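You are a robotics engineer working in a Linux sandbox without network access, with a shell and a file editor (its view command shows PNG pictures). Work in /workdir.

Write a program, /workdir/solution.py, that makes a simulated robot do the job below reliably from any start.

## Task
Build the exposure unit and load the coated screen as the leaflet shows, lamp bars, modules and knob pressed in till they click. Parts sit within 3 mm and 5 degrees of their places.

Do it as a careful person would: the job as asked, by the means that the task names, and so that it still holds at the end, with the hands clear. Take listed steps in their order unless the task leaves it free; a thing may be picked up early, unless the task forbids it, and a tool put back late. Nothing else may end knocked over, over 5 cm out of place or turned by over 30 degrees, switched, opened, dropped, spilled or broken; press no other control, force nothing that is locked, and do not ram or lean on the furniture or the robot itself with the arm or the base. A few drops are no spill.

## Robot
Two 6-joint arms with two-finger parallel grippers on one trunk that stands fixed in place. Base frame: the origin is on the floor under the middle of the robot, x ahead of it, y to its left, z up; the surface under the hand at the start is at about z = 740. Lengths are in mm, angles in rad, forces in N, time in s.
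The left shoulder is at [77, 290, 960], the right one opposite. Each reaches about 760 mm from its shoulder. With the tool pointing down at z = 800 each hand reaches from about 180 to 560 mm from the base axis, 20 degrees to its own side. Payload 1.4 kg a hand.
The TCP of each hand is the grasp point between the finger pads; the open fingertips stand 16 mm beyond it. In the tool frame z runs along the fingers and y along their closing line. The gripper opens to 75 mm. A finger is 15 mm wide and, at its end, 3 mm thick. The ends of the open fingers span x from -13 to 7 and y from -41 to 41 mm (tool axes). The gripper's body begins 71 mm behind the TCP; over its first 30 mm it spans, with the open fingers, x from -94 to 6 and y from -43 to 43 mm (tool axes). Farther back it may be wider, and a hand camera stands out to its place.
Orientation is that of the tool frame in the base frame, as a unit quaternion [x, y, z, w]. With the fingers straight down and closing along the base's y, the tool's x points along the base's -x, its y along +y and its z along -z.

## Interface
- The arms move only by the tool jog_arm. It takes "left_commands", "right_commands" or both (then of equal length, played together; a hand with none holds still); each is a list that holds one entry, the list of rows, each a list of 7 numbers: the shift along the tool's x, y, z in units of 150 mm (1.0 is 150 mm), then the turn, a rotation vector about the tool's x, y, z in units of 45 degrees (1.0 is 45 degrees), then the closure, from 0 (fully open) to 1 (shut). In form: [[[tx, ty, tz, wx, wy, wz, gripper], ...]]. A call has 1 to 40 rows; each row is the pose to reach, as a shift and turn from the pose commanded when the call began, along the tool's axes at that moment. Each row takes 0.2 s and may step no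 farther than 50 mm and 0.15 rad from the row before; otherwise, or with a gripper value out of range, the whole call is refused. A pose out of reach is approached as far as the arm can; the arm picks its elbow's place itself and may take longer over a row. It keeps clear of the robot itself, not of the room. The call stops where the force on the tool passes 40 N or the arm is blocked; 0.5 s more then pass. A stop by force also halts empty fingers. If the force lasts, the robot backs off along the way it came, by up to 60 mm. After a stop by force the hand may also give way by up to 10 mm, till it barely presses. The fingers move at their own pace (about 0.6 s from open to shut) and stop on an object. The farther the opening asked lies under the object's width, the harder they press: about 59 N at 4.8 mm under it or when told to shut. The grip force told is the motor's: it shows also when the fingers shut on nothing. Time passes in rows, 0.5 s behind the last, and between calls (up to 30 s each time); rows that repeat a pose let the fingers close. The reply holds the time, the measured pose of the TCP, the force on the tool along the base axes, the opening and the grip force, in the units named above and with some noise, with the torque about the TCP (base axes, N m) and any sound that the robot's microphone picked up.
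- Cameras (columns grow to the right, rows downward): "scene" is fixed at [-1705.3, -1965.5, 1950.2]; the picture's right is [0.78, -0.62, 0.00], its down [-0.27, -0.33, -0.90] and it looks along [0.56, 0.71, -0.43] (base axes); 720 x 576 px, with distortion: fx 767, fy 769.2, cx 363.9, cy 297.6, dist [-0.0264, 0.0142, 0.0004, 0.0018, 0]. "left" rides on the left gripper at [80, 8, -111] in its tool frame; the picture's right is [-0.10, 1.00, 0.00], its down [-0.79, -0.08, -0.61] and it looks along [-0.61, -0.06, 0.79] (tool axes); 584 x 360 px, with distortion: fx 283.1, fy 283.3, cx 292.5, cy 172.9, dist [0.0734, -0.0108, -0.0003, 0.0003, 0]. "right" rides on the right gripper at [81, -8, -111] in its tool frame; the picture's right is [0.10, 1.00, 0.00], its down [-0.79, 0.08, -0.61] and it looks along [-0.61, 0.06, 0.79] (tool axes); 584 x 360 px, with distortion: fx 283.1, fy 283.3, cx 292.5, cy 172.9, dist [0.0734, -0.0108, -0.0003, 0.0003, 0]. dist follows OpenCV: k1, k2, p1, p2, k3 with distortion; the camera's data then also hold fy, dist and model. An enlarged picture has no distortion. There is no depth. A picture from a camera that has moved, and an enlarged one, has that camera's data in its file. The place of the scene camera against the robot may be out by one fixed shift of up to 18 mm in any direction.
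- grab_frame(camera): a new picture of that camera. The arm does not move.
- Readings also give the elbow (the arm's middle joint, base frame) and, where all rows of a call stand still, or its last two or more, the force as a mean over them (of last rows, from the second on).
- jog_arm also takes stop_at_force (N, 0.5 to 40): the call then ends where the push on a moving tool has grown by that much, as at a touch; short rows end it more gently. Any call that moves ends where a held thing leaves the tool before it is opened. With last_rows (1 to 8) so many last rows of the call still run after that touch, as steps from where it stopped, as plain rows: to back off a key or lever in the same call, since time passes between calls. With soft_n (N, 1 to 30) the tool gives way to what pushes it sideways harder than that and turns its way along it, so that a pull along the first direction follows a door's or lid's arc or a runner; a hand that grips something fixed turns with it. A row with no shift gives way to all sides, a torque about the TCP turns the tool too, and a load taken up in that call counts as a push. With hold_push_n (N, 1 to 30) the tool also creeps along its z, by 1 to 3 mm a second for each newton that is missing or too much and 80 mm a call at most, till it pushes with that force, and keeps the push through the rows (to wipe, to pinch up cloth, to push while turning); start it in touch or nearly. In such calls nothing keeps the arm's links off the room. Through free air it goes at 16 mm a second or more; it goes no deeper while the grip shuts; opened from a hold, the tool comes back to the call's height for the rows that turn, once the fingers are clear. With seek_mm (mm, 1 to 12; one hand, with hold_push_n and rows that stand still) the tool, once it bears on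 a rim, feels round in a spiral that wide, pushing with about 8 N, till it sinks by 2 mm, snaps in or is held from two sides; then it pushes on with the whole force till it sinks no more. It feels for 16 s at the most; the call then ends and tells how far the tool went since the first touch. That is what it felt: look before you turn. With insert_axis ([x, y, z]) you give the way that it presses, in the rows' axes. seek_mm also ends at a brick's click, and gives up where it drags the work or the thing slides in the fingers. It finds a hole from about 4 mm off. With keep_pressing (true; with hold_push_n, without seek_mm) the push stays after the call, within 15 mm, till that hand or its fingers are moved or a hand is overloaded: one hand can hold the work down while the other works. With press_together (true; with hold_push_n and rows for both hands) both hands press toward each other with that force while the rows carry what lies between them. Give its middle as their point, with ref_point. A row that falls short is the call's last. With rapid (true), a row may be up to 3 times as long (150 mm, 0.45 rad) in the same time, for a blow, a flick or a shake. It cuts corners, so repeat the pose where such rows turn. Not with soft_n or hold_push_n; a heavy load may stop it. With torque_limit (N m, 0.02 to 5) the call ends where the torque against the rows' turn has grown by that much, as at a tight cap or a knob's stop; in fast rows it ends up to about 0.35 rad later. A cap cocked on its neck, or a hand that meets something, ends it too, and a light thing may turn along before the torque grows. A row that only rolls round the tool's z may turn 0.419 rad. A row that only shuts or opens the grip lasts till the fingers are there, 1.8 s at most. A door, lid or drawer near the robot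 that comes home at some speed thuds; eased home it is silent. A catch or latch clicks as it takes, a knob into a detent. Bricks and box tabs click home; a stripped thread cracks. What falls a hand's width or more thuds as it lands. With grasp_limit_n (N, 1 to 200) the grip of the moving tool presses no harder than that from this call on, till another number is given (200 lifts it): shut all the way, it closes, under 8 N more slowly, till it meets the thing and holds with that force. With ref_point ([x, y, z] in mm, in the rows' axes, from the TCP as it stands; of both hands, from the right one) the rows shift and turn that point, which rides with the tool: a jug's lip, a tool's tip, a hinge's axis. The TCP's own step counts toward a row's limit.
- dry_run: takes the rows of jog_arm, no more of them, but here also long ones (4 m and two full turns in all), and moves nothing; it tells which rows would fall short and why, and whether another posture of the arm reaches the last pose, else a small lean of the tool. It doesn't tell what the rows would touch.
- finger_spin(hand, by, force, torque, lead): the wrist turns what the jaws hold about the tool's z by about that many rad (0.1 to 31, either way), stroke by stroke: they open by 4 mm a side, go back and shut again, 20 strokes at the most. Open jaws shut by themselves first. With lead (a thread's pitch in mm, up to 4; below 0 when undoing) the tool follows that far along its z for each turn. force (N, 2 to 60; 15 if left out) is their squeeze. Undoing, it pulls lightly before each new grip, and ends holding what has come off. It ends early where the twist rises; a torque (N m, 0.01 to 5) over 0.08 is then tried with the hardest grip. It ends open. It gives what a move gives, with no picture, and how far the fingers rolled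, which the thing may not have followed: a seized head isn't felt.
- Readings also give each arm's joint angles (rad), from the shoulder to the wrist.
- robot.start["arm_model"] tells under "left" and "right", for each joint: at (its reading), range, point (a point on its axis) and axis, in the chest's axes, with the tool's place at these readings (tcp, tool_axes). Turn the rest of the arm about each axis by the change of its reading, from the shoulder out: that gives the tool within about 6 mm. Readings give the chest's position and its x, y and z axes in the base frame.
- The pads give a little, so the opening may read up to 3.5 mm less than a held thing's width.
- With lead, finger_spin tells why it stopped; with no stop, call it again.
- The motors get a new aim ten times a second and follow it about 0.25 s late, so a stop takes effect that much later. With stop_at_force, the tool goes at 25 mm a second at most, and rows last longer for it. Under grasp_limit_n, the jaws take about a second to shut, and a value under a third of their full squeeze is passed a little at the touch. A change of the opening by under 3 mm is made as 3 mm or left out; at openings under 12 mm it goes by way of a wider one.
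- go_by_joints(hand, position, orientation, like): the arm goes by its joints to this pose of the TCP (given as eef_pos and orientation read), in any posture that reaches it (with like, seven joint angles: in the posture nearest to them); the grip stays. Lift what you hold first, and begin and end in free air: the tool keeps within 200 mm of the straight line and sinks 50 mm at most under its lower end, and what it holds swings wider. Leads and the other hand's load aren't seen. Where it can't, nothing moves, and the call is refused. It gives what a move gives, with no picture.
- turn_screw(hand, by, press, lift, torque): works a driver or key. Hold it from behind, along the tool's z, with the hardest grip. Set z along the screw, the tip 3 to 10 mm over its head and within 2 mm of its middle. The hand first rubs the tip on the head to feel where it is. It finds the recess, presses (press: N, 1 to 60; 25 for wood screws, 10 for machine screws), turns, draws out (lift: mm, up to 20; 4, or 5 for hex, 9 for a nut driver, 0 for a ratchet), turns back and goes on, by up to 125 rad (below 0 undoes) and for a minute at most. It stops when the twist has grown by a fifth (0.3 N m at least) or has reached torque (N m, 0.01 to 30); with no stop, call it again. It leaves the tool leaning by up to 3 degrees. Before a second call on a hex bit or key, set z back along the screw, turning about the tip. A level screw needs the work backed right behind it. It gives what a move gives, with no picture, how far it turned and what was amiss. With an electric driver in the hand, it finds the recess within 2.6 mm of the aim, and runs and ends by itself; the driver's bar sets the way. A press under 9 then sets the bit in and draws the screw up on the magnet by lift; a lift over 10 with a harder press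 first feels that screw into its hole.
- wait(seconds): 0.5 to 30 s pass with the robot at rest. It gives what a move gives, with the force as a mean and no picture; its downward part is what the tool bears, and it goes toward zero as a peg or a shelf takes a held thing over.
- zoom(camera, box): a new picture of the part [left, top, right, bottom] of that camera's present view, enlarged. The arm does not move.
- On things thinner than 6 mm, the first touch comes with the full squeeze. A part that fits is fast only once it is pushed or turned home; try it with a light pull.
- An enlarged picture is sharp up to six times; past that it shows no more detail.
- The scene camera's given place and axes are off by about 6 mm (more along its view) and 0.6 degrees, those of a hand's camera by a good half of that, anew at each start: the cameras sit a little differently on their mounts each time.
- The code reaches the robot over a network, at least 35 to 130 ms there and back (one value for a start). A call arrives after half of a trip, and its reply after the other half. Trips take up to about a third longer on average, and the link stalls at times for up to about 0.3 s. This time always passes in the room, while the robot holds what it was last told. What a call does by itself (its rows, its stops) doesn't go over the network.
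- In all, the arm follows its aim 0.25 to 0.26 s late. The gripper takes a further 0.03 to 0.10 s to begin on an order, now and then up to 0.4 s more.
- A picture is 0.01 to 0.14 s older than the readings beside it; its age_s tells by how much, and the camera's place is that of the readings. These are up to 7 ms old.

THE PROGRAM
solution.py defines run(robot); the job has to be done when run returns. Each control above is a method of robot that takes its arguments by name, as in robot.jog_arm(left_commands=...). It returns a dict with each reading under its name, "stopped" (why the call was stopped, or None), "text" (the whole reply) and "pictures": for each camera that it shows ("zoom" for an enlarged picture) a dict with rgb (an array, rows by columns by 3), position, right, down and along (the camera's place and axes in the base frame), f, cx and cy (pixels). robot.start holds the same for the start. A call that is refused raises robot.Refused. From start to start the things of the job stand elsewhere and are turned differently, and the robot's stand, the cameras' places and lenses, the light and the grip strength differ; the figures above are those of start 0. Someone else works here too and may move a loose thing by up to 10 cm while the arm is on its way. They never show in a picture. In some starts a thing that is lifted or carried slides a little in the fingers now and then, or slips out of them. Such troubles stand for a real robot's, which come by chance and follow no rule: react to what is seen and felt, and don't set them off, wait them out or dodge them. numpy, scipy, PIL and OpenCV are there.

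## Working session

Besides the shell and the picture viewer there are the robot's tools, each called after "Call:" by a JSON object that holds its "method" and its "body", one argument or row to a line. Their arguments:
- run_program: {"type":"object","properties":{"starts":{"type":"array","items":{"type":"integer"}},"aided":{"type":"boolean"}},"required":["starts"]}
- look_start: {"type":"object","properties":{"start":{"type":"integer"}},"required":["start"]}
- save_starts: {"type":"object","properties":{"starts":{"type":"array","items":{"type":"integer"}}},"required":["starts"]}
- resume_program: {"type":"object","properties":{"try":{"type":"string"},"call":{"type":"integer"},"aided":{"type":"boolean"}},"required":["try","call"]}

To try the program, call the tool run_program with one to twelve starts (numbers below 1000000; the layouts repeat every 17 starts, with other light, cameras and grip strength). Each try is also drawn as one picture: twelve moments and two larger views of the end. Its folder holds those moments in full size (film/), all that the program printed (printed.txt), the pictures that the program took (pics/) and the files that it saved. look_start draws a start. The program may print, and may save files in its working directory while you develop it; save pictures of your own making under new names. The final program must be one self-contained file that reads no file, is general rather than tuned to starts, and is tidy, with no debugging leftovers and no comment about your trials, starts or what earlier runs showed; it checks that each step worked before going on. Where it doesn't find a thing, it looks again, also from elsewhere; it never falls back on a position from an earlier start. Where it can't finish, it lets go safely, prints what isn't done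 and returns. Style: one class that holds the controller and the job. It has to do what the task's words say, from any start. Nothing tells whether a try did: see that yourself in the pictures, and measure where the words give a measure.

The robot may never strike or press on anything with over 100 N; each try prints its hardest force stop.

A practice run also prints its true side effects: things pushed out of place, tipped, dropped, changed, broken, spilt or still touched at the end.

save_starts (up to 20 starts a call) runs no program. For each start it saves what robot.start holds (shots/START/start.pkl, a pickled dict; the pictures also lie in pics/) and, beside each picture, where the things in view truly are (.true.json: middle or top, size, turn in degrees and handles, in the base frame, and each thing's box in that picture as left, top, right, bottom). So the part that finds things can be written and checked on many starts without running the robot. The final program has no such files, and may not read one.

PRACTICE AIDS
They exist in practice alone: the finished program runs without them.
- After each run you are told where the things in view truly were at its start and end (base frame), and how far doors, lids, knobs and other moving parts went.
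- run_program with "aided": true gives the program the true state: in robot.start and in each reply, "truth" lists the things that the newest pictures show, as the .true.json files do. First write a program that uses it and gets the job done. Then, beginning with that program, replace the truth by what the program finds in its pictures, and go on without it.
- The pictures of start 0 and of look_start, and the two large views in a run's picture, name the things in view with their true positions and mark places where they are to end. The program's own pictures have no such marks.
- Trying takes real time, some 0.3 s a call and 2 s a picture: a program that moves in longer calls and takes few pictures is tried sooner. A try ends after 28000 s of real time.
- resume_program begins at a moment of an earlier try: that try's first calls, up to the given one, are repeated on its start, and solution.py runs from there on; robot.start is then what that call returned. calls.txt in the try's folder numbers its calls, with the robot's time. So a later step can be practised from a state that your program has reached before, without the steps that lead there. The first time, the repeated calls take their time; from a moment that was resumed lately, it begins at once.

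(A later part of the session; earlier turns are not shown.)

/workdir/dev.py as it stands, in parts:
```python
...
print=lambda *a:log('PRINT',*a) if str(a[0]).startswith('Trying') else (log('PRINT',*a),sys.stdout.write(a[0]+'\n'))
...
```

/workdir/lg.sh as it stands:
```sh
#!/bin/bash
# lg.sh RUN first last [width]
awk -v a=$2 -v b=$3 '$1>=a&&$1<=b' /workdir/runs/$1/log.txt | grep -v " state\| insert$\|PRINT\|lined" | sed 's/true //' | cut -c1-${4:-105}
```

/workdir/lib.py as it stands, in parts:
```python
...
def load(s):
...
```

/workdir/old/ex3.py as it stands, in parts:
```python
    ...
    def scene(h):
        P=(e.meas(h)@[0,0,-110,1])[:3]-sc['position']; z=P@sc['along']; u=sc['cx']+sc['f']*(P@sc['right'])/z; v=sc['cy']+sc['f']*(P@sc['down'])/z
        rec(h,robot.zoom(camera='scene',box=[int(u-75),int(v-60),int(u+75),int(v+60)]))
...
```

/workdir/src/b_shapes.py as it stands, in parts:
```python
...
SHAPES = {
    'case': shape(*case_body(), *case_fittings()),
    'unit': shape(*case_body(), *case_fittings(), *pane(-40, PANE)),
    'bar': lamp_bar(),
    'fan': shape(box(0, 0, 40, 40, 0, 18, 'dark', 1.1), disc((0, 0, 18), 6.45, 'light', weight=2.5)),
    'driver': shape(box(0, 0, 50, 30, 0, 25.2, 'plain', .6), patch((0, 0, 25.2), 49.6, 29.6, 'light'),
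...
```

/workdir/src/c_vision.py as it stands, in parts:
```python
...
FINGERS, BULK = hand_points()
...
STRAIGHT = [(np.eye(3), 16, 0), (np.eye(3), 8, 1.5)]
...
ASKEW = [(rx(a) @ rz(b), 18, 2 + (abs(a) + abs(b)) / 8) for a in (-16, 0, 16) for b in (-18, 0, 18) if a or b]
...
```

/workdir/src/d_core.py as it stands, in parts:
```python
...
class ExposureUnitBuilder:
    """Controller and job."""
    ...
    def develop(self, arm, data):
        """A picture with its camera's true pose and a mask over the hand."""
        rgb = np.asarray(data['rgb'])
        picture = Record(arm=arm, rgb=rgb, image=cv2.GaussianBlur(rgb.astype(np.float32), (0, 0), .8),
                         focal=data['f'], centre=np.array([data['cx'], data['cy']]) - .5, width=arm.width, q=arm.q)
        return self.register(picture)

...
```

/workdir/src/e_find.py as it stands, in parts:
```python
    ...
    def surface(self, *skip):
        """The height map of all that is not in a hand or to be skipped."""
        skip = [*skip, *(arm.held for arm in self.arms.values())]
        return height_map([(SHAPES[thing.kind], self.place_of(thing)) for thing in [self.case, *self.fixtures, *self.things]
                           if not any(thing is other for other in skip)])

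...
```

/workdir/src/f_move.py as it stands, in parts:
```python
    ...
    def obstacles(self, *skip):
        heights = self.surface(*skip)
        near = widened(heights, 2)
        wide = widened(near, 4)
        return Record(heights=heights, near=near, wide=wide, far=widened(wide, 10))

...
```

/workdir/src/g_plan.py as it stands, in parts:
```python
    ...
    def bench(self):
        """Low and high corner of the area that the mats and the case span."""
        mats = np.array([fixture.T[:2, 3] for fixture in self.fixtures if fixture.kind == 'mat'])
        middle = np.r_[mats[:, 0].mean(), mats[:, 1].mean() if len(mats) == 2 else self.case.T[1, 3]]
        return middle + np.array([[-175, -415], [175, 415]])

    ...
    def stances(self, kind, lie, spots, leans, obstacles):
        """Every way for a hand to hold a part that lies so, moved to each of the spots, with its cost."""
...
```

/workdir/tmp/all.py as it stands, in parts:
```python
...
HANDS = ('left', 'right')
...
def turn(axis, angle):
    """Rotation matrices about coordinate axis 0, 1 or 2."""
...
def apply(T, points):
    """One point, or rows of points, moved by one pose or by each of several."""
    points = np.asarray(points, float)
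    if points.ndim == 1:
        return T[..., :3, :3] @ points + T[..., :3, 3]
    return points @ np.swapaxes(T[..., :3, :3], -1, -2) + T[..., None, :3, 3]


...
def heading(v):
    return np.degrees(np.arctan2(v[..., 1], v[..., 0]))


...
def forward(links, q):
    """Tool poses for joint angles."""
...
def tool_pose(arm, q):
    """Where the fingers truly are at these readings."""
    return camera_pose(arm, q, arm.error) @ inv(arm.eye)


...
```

View /workdir/m.png

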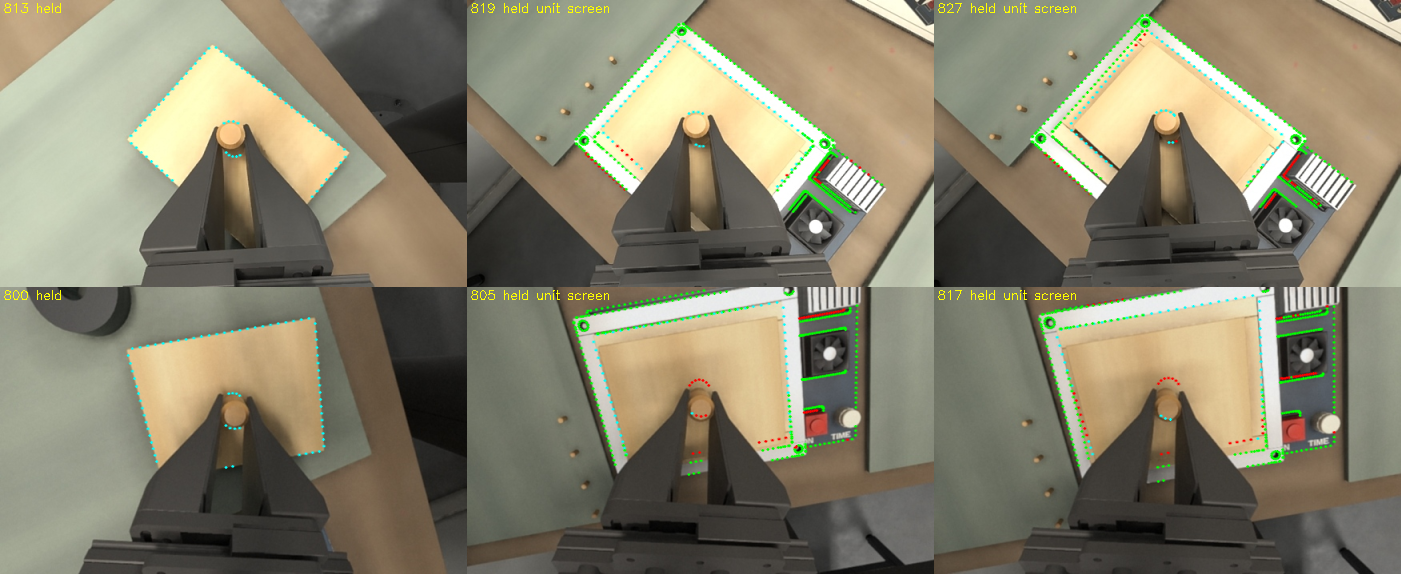

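```bash
cd /workdir && cat > st.py <<'P'
"""load a dev state offline: B=state(run,call)"""
import glob,pickle,sys,types,numpy as np
G=globals();exec(compile(''.join(open(f).read() for f in sorted(glob.glob('/workdir/src/*.py'))),'all','exec'),G)
np.set_printoptions(precision=2,suppress=True,linewidth=170)
_D={}
def data(run):
    if run not in _D:_D.clear();_D[run]=pickle.load(open(f'/workdir/runs/{run}/dev.pkl','rb'))
    return _D[run]
def state(run,n):
    S=data(run)['states'];k=max([k for k in S if k<=n] or [min(S)]);B=ExposureUnitBuilder.__new__(ExposureUnitBuilder);vars(B).update(pickle.loads(S[k]));B.n=k;return B
def pic(B,run,n):
    j,h,q,w,f,c=data(run)['pics'][n];arm=B.arms[h];arm.q,arm.width=q,w
    p=B.develop(arm,dict(rgb=cv2.imdecode(j,1)[...,::-1],f=f,cx=c[0]+.5,cy=c[1]+.5));p.n=n;return p
def tilt(T): return np.degrees(np.arccos(np.clip(T[2,2],-1,1)))
def pd(T,kind=None): return '%s y%.0f T%.0f'%((apply(T,SHAPES[kind].centre) if kind else T[:3,3]).round().astype(int),heading(T[:3,0]),tilt(T))
def sd(x): T=x['tool'];return '%s@%s t%d ask%d m%d'%(HANDS[x['arm']][0],T[:3,3].round().astype(int),180-tilt(T),np.degrees(np.arcsin(abs(T[2,1]))),x['margin'])
def pl(P): return 'none' if not np.isfinite(P.cost) else '%s %.1f %s -> %s %s'%(P.thing.kind,P.cost,sd(P.pick),sd(P.put),'' if P.seat is not None else 'STAGE')
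P
cat > t13.py <<'P'
from st import *
for s in (12,13,14):
    r=f'024_start{s}';B=state(r,0);P=data(r)['pics']
    for n in P:
        if 26<=n<=80:
            _,h,q,*_=P[n];T=forward(B.arms[h].links,q)
            if n>56:print(s,n,h,q,T[:3,3].round())
print(B.arms['left'].links)
P
python3 t13.py; sed -n 64,73p runs/024_start14/calls.txt | tr '\n' ';';  sed -n 64,73p runs/024_start13/calls.txt | tr '\n' ';'; head -5 runs/024_start{12,13,14}/log.txt | cut -c1-100
```

```text
12 58 right [ 0.91  0.15  0.72 -1.39 -0.2   1.55] [352. -51. 874.]
12 62 left [ 0.61  0.09  0.25 -0.34  0.    0.  ] [265. 443. 958.]
12 64 left [-0.17  0.15  0.07 -0.29  0.03  0.84] [350. 220. 984.]
12 66 left [ 0.5   0.63 -0.48 -0.17 -0.43  1.24] [478. 404. 988.]
12 68 left [ 0.5   0.63 -0.48 -0.17 -0.43  1.24] [479. 404. 988.]
12 70 left [-0.19  0.03  0.18 -0.66 -0.    0.55] [400. 212. 999.]
12 72 left [ 0.72  0.57 -0.41 -0.14 -0.25 -0.28] [357. 520. 966.]
12 76 left [-0.08  0.2   0.17 -0.29 -0.26  0.42] [319. 219. 959.]
12 79 right [-0.17  0.59 -0.22 -0.42  0.28 -0.52] [ 456. -302.  916.]
13 58 right [ 0.61  0.54 -0.12 -0.66  0.44  1.63] [426.  -9. 907.]
13 62 left [ 0.6   0.09  0.24 -0.33  0.01  0.  ] [265. 443. 961.]
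13 64 left [-0.05  0.42 -0.18 -0.16  0.35  0.69] [386. 315. 963.]
13 66 left [ 0.41  0.62 -0.59 -0.26  0.09  1.46] [504. 461. 991.]
13 68 left [ 0.29  0.44 -0.29 -0.13 -0.06  1.45] [433. 355. 985.]
13 70 left [ 0.9   0.04  0.6  -0.68 -0.3   0.58] [264. 440. 900.]
13 74 left [-0.02  0.38 -0.13 -0.32 -0.15 -0.12] [403. 274. 960.]
13 76 left [-0.25  0.29 -0.12 -0.4   0.02 -0.03] [409. 216. 986.]
13 78 left [ 0.49  0.38 -0.24 -0.42 -0.07 -0.69] [409. 504. 990.]
13 80 left [-0.12  0.75 -0.55 -0.57  0.39 -1.6 ] [598. 339. 968.]
14 57 right [ 0.79  0.73 -0.13 -0.69 -0.4   1.53] [452. -57. 856.]
14 59 right [ 0.48  0.53  0.08 -1.07  0.34  1.62] [499. -58. 877.]
14 63 left [ 0.74  0.15  0.13 -0.39  0.14  0.04] [262. 513. 968.]
14 65 left [ 0.03  0.32 -0.12 -0.25  0.02  0.71] [396. 284. 979.]
14 67 left [ 0.72  0.53 -0.2  -0.5  -0.38  1.5 ] [456. 510. 957.]
14 69 left [ 0.42  0.45 -0.18 -0.22 -0.22  1.17] [419. 378. 964.]
14 71 left [-0.28  0.72 -0.66 -0.41  0.25  1.2 ] [553. 160. 971.]
14 73 left [ 0.73  0.5   0.02 -0.82 -0.32 -0.03] [405. 539. 887.]
14 76 right [-0.05  0.55 -0.18 -0.75  0.37 -0.5 ] [ 517. -243.  935.]
14 78 right [ 0.25  0.79 -0.53 -0.77 -0.12 -1.34] [ 606. -135.  923.]
14 80 right [ 0.03  0.76 -0.6  -0.5   0.17 -1.56] [ 589. -214.  957.]
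namespace(base=array([ 60.1, 300. , 959.9]), shoulder=np.float64(19.982237332975693), upper=np.float64(264.04343123955607), fore=array([244.99,   0.  ,  60.  ]), drop=np.float64(74.00733942927104), wrist=array([ -44.  ,   -0.02, -166.31]), used=[0, 1, 3, 4, 5, 6], zero=array([0.  , 0.  , 1.57, 1.57, 1.57, 0.  ]), signs=array([-1.,  1.,  1.,  1.,  1.,  1.]), range=array([[-3.02,  2.58],
       [-1.54,  2.06],
       [-1.54,  1.48],
       [-3.11, -0.03],
       [-1.54,  1.54],
       [-2.06,  2.06]]))
64 111.5 s jog_arm;65 111.6 s zoom;66 115.5 s jog_arm;67 115.6 s zoom;68 127.8 s jog_arm;69 127.9 s zoom;70 130.5 s jog_arm;71 130.7 s zoom;72 134.2 s jog_arm;73 134.3 s zoom;64 105.5 s zoom;65 108.8 s jog_arm;66 108.9 s zoom;67 120.2 s jog_arm;68 120.2 s zoom;69 122.4 s jog_arm;70 122.5 s zoom;71 125.3 s jog_arm;72 128.2 s jog_arm;73 128.9 s go_by_joints;==> runs/024_start12/log.txt <==
66 inspect screen 0.94 [352.5 334.3 758.2] y90.2 T0.0 true [355 330 758] y-90 T0
71 >> ['the left forearm leant on something, up to 13 N']
72 inspect pane 0.95 [546.5 357.2 756.6] y62.4 T0.3 true [548 351 755] y62 T0
73 >> ['the left forearm leant on something, up to 13 N', 'stopped in row 3 (left hand): the arm was
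73 SETBACK in travel the left arm was stopped (stopped in row 3 (left hand): the arm was blocked; th

==> runs/024_start13/log.txt <==
66 inspect screen 0.98 [352.4 460.3 758.6] y178.7 T0.4 true [352 463 758] y179 T0
71 >> ['the left forearm leant on something, up to 38 N', 'stopped in row 12 (left hand): the arm wa
71 SETBACK in travel the left arm was stopped (stopped in row 12 (left hand): the arm was blocked; t
71 PRINT Trying again, as the left arm was stopped (stopped in row 12 (left hand): the arm was block
74 case [426.2 36.6 740] y19.9 T0.0 true [425 42 759] y20 T0

==> runs/024_start14/log.txt <==
66 >> ['the left forearm leant on something, up to 9 N']
67 inspect screen 1.00 [391 413.6 759.1] y6.2 T0.1 true [397 406 758] y6 T0
68 >> ['the left forearm leant on something, up to 9 N']
72 >> ['the left forearm leant on something, up to 10 N']
73 inspect pane 0.94 [629.8 381.2 756] y10.3 T0.1 true [635 374 755] y10 T0
```

```bash
cd /workdir && ls runs/024_start14/film | head -20; python3 -c "
import cv2,numpy as np,glob
r=[cv2.imread(sorted(glob.glob(f'runs/024_start{s}/film/*'))[0]) for s in (12,13,14,0)]
print(r[0].shape)
cv2.imwrite('m.png',np.vstack([np.hstack(r[:2]),np.hstack(r[2:])]))"
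```

```text
00_0s.png
01_43s.png
02_82s.png
03_151s.png
04_232s.png
05_350s.png
06_543s.png
07_753s.png
08_980s.png
09_1144s.png
10_1339s.png
11_1559s.png
(400, 640, 3)
```

View /workdir/m.png

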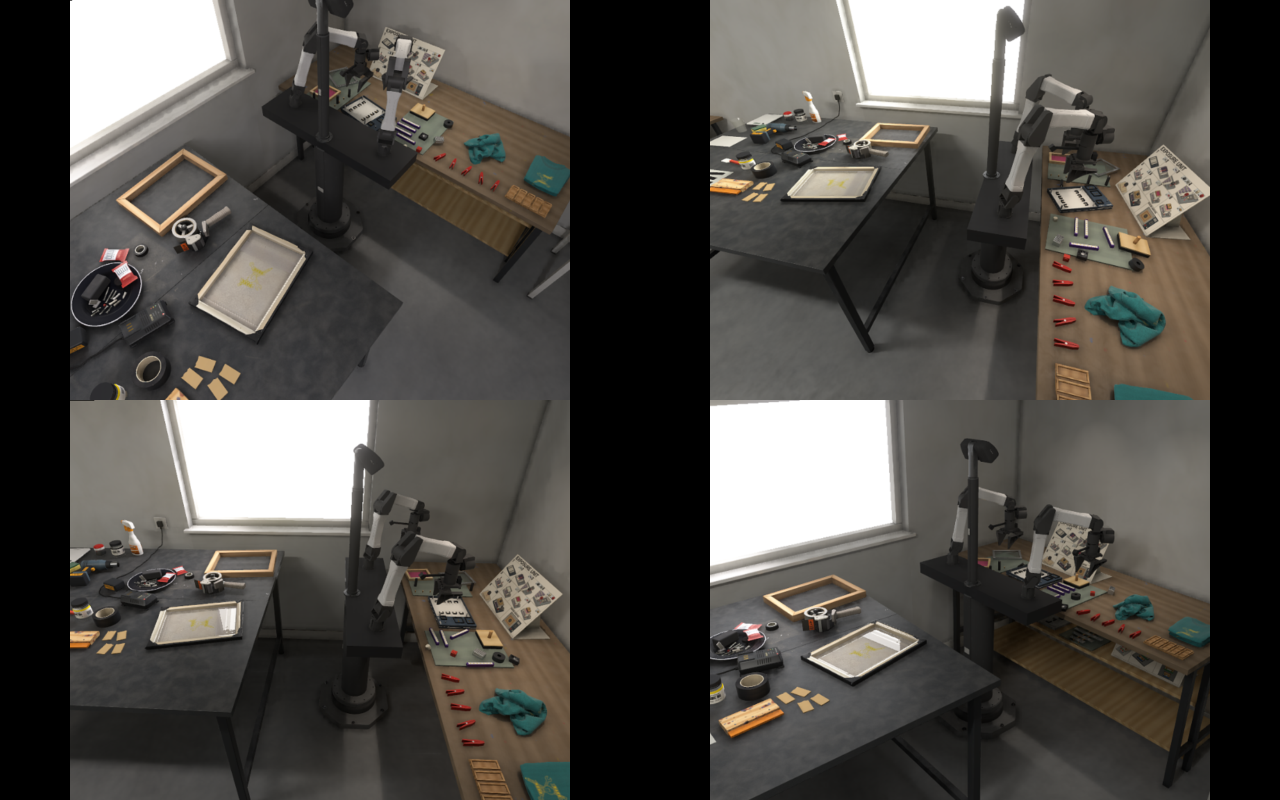

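```bash
cd /workdir && cat > t13.py <<'P'
from st import *
for s in (12,13,14,6,0,1,10,5,7,9,8,2):
    r=f'024_start{s}';B=state(r,0);P=data(r)['pics'];arm=B.arms['left'];mid=B.bench().mean(0);out=[]
    for n in P:
        _,h,q,*_=P[n]
        if h=='left':
            T=tool_pose(arm,q);L=arm.links;p=np.cumsum(q[1:3]);w=L.base+turn(2,q[0])@(L.shoulder*X+turn(1,p[0])@(L.upper*Z)+turn(1,p[1])@L.fore)
            out.append((round(w[1]-mid[1]),round(apply(T,BULK)[:,1].max()-mid[1]),n,w.round().astype(int).tolist()))
    print(s,mid.round(),[(f.kind[0],*f.T[:2,3].round().astype(int).tolist()) for f in B.fixtures[:3]],sorted(out)[-2:],max(o[1] for o in out))
    if s==14:print([o for o in out if 64<o[2]<74])
P
python3 t13.py; python3 -c "
import json,glob
for f in glob.glob('shots/14/**/*scene.true.json',recursive=True)+glob.glob('shots/12/**/*scene.true.json',recursive=True):
    d=json.load(open(f));d=d if isinstance(d,list) else d.get('things',d);print({t['name'] for t in d})"
```

```text
12 [449.   3.] [('l', 694, 44), ('m', 448, 299), ('m', 451, -292)] [(500, 600, 68, [435, 503, 1196]), (568, 643, 72, [372, 571, 1204])] 643
13 [443.  35.] [('l', 676, 24), ('m', 447, 332), ('m', 439, -262)] [(486, 525, 671, [398, 521, 1022]), (487, 526, 675, [395, 522, 1006])] 564
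14 [501.   5.] [('l', 740, 5), ('m', 498, 302), ('m', 505, -291)] [(554, 655, 73, [350, 559, 1122]), (561, 664, 67, [364, 566, 1167])] 664
[(305, 394, 65, [414, 310, 1222]), (561, 664, 67, [364, 566, 1167]), (453, 549, 69, [412, 458, 1191]), (172, 265, 71, [484, 178, 1206]), (554, 655, 73, [350, 559, 1122])]
6 [501. -15.] [('l', 739, -106), ('m', 508, 289), ('m', 494, -318)] [(516, 610, 67, [434, 501, 1197]), (543, 640, 738, [375, 529, 1201])] 640
0 [452.  54.] [('l', 663, -16), ('m', 450, 350), ('m', 453, -242)] [(513, 576, 635, [307, 567, 964]), (520, 585, 183, [344, 573, 983])] 604
1 [443.  56.] [('l', 689, 39), ('m', 438, 359), ('m', 448, -246)] [(521, 622, 66, [358, 577, 1164]), (527, 622, 271, [457, 584, 1073])] 622
10 [456.  47.] [('l', 688, -51), ('m', 452, 350), ('m', 460, -256)] [(456, 557, 66, [434, 503, 1198]), (456, 558, 68, [434, 503, 1197])] 558
5 [491. 222.] [('l', 723, 184), ('m', 491, 529), ('m', 490, -84)] [(343, 454, 277, [362, 566, 1122]), (364, 484, 64, [280, 586, 1161])] 484
7 [505. 217.] [('l', 736, 223), ('m', 511, 535), ('m', 499, -100)] [(387, 474, 870, [362, 604, 1007]), (388, 475, 866, [361, 605, 1028])] 475
9 [494. 197.] [('l', 718, 183), ('m', 494, 500), ('m', 494, -106)] [(384, 486, 254, [342, 581, 1147]), (399, 487, 66, [265, 596, 1179])] 487
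8 [502.  46.] [('l', 718, 50), ('m', 502, 362), ('m', 502, -270)] [(532, 629, 67, [360, 578, 1160]), (554, 634, 949, [365, 600, 1148])] 634
2 [489.  86.] [('l', 737, 34), ('m', 493, 393), ('m', 485, -221)] [(501, 591, 84, [351, 587, 1191]), (524, 586, 225, [432, 610, 1132])] 591
{'ring weight', 'pressure pad', 'coated screen', 'lamp driver', 'framed glass pane', 'lamp bar', 'exposure unit case', 'cooling fan', 'switch module', 'corner post'}
{'ring weight', 'pressure pad', 'coated screen', 'lamp driver', 'framed glass pane', 'lamp bar', 'exposure unit case', 'cooling fan', 'switch module', 'corner post'}
```

```bash
cd /workdir && grep -E " plan |inspect bar|SETB" runs/024_start5/log.txt | awk '$1>330' | grep -v "SETB" | uniq -f1 -w28 | sed 's/true //;s/ask0 //g;s/tilt/t/g' | cut -c1-115 | head -36; echo; ./lg.sh 024_start1 398 480 | grep -E "plan|inspect|SETB"
```

```text
343 plan bar 0.7 l@[334 -7 769] t7 m16 -> l@[334 251 772] t7 m8
370 plan bar 3.0 l@[438 -25 772] t15 ask2 m16 -> l@[368 255 774] t14 m8
401 plan bar 7.0 r@[504 -13 771] t22 m16 -> r@[377 -32 770] t22 m16 STAGE
425 inspect bar 0.85 [379.3 -30.2 757.3] y59.9 T0.0 [385 -33 757] y59 T0
425 plan bar 0.7 l@[379 -31 769] t7 m16 -> l@[404 254 772] t7 m8
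452 plan bar 16.4 r@[290 -179 760] t14 m8 -> r@[382 -69 775] t56 ask57 m6 STAGE
479 inspect bar 0.98 [398.8 -81.1 756.3] y57.8 T90.1 [404 -83 756] y57 T90
479 plan bar 15.2 l@[401 -78 769] t22 m16 -> l@[412 -42 779] t56 ask56 m6 STAGE
503 inspect bar 0.96 [428.6 -56 757.6] y42.8 T180.0 [435 -60 756] y42 T90
513 inspect bar 0.98 [427.8 -57.5 756.6] y42.7 T90.0 [435 -60 756] y42 T90
513 plan bar 16.3 r@[427 -59 769] t7 m16 -> r@[343 -39 771] t56 ask57 m6 STAGE
536 inspect bar 0.92 [365.4 -42.4 756.3] y77.0 T90.0 [371 -44 756] y77 T90
536 plan bar 15.0 r@[366 -41 769] t7 m16 -> r@[393 -70 771] t56 ask57 m6 STAGE
558 inspect bar 0.98 [410.9 -82.7 760.3] y58.4 T92.5 [417 -86 756] y58 T90
558 plan bar 15.2 r@[412 -82 773] t7 ask2 m16 -> r@[369 -70 771] t56 ask57 m6 STAGE
580 inspect bar 0.91 [386.9 -81.4 756.6] y60.3 T90.0 [393 -84 756] y59 T90
580 plan bar 15.0 r@[388 -81 770] t7 m16 -> r@[381 -94 771] t56 ask57 m6 STAGE
602 inspect bar 0.96 [402.7 -108.5 756.3] y57.1 T90.0 [407 -111 756] y56 T90
602 plan bar 15.0 r@[404 -108 769] t7 m16 -> r@[369 -70 771] t56 ask57 m6 STAGE
624 inspect bar 0.98 [388.3 -84.5 756.4] y58.2 T90.0 [394 -87 756] y57 T90
624 plan bar 15.0 l@[390 -83 769] t14 m16 -> l@[382 -69 775] t56 ask57 m6 STAGE
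648 inspect bar 0.97 [402.3 -82.1 756.3] y58.0 T90.0 [408 -85 756] y57 T90
648 plan bar 15.0 r@[403 -81 769] t7 m16 -> r@[381 -94 771] t56 ask57 m6 STAGE
671 inspect bar 0.95 [400.3 -110.5 756.4] y57.9 T90.0 [405 -112 756] y57 T90
671 plan bar 15.2 r@[401 -110 769] t7 m16 -> r@[369 -106 771] t56 ask57 m6 STAGE
693 inspect bar 0.56 [390.6 -120.6 757.9] y54.6 T8.8 [395 -125 756] y54 T90
705 inspect bar 0.93 [389.4 -121.8 756.4] y54.9 T90.0 [395 -125 756] y54 T90
705 plan bar 15.0 r@[390 -121 769] t7 m16 -> r@[381 -94 771] t56 ask57 m6 STAGE
727 inspect bar 0.96 [399.9 -108.6 757.7] y58.4 T179.9 [405 -112 756] y57 T90
738 inspect bar 0.94 [399.6 -108.3 757.7] y57.9 T179.9 [405 -112 756] y57 T90
748 inspect bar 0.95 [399.9 -108.8 757.6] y57.8 T180.0 [405 -112 756] y57 T90
758 inspect bar 0.95 [400.2 -107.2 757.7] y58.2 T179.9 [405 -112 756] y57 T90
768 inspect bar 0.93 [399.2 -108.3 757.6] y57.9 T179.9 [405 -112 756] y57 T90
778 inspect bar 0.93 [399.3 -108.7 756.5] y58.0 T90.0 [405 -112 756] y57 T90
778 plan bar 16.0 l@[401 -107 769] t15 m16 -> l@[382 -69 775] t56 ask57 m6 STAGE
802 inspect bar 0.96 [402 -82.6 757.6] y55.1 T180.0 [408 -86 756] y55 T90

400 SETBACK in choose there is no way to take the bar
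411 inspect bar 0.96 [419.9 -398.5 748.4] y-9.3 T180.0 [422 -398 747] y-10 T90
411 SETBACK in choose there is no way to take the bar
421 inspect bar 0.97 [419.9 -398.9 747] y-9.4 T90.0 [422 -398 747] y-10 T90
421 plan bar 19.7 r@[414 -398 758] tilt37 ask0 m8 -> r@[500 106 776] tilt56 ask57 m6 STAGE
445 inspect bar 0.95 [527.5 104 748] y80.4 T0.1 [531 105 748] y80 T0
445 plan bar 0.8 l@[528 105 760] tilt7 ask0 m16 -> l@[409 85 772] tilt7 ask0 m8
479 plan fan 1.1 r@[340 -261 776] tilt7 ask0 m16 -> r@[366 -53 793] tilt7 ask0 m8
```

```bash
cd /workdir && grep -E "inspect screen|move_case" runs/024_start6/log.txt | head -4 | cut -c1-110; grep -E "inspect post|move_case|plan post" runs/024_start9/log.txt | head -12| cut -c1-110; cat >> st.py <<'P'
def top(B,name='m.png'):
    h=B.surface();im=cv2.applyColorMap(np.clip((h-738)*3,0,255).astype(np.uint8),cv2.COLORMAP_TURBO)[40:340,130:770][::-1,::-1];return im
P
cat > t13.py <<'P'
from st import *
ims=[]
for r,n,k in (('024_start6',690,'screen'),('024_start9',812,'post')):
    B=state(r,n);t=[t for t in B.things if t.kind==k and t.seat is None][0];print(B.n,pd(t.T,k));ims.append(top(B))
    ob=B.obstacles(t);around=Record(near=ob.near,wide=ob.wide,far=B.obstacles().far)
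    p=B.stances(k,t.T,np.eye(4)[None],STRAIGHT+ASKEW*(k=='post'),around);print(len(p),[sd(x) for x in np.sort(p,order='cost')[:3]], sorted(set((t.T[:3,2]@p['tool'][:,:3,2].T).round(1))))
cv2.imwrite('m.png',np.hstack(ims))
P
python3 t13.py
```

```text
67 inspect screen 0.96 [410.6 325 758.4] y89.5 T0.2 true [405 330 758] y-90 T0
186 move_case [532.7 -7.8 740] y-90.7 T0.0 -> [397.5 -7.8 740] y-90.7 T0.0
628 move_case [397.5 -2.8 740] y-90.3 T0.0 -> [504.7 -6.7 740] y-90.3 T0.0
691 inspect screen 0.97 [437.1 337.2 758.3] y89.5 T0.1 true [433 341 758] y-90 T0
140 inspect post 0.95 [328 269.7 771.5] y-32.4 T0.1 true [334 266 771] y-17 T0
146 inspect post 0.29 [350.6 284.3 770.9] y30.3 T122.4 true [334 266 771] y-17 T0
152 inspect post 0.99 [629.3 421.5 780.4] y11.8 T0.1 true [634 416 780] y71 T0
158 inspect post 0.33 [518 211 766.1] y0.2 T89.1 true [409 344 767] y-125 T51
164 inspect post 0.95 [588.7 383.3 780.5] y22.8 T0.1 true [594 378 780] y-70 T0
170 inspect post 0.25 [347.2 308.8 782.3] y-114.6 T142.7 true [334 266 771] y-17 T0
176 inspect post 0.00 [650.4 428.6 748.4] y106.4 T116.4 true [634 416 780] y71 T0
200 inspect post 0.56 [361.2 302.9 757] y-0.2 T90.0 true [409 344 767] y-125 T51
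206 inspect post 0.51 [348 278.9 778.3] y-166.2 T64.1 true [334 266 771] y-17 T0
212 inspect post 0.35 [356.1 201.1 763.3] y5.8 T95.4 true [334 266 771] y-17 T0
218 inspect post 0.38 [558 171.8 781.7] y162.7 T47.2 true [594 378 780] y-70 T0
262 inspect post 0.34 [561 167.5 778.7] y158.9 T112.3 true [594 378 780] y-70 T0
683 [411 325 758] y90 T0
264 ['l@[355 292 774] t7 ask0 m16', 'l@[465 291 774] t7 ask0 m16', 'l@[466 358 774] t7 ask0 m16'] [np.float64(-1.0), np.float64(-0.9), np.float64(-0.8), np.float64(-0.7), np.float64(-0.6)]
810 [371 362 748] y-87 T90
0 [] []
```

View /workdir/m.png

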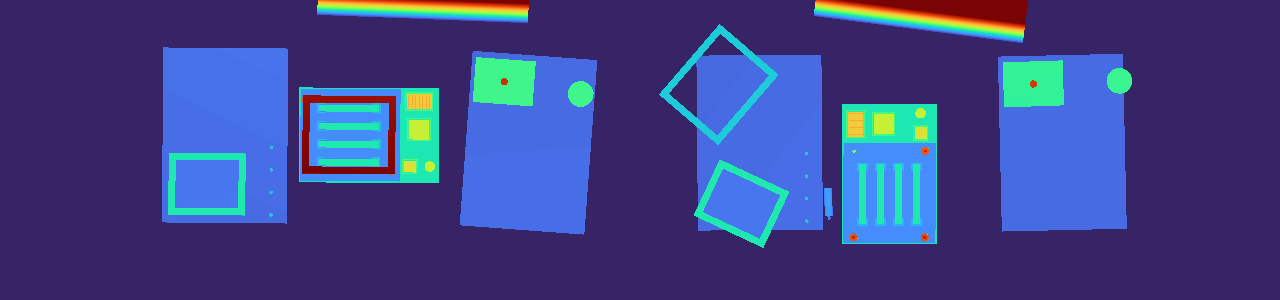

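```bash
cd /workdir; wc -l src/*.py; ls
```

```text
  204 src/a_geom.py
  275 src/b_shapes.py
  279 src/c_vision.py
  149 src/d_core.py
  128 src/e_find.py
  203 src/f_move.py
  181 src/g_plan.py
  422 src/h_handle.py
 1841 total
both.sh
dev.py
ed.py
lg.sh
lib.py
m.png
m2.png
mk.sh
mont.py
old
pics
runs
sh2.sh
shots
show.py
sm.py
solution.py
src
st.py
start0
t1.py
t10.py
t11.py
t12.py
t13.py
t2.py
t3.py
t4.py
t4b.py
t5.py
t6.py
t7.py
t8.py
t9.py
tab.py
tmp
x1.py
x2.py
x3.py
x4.py
```

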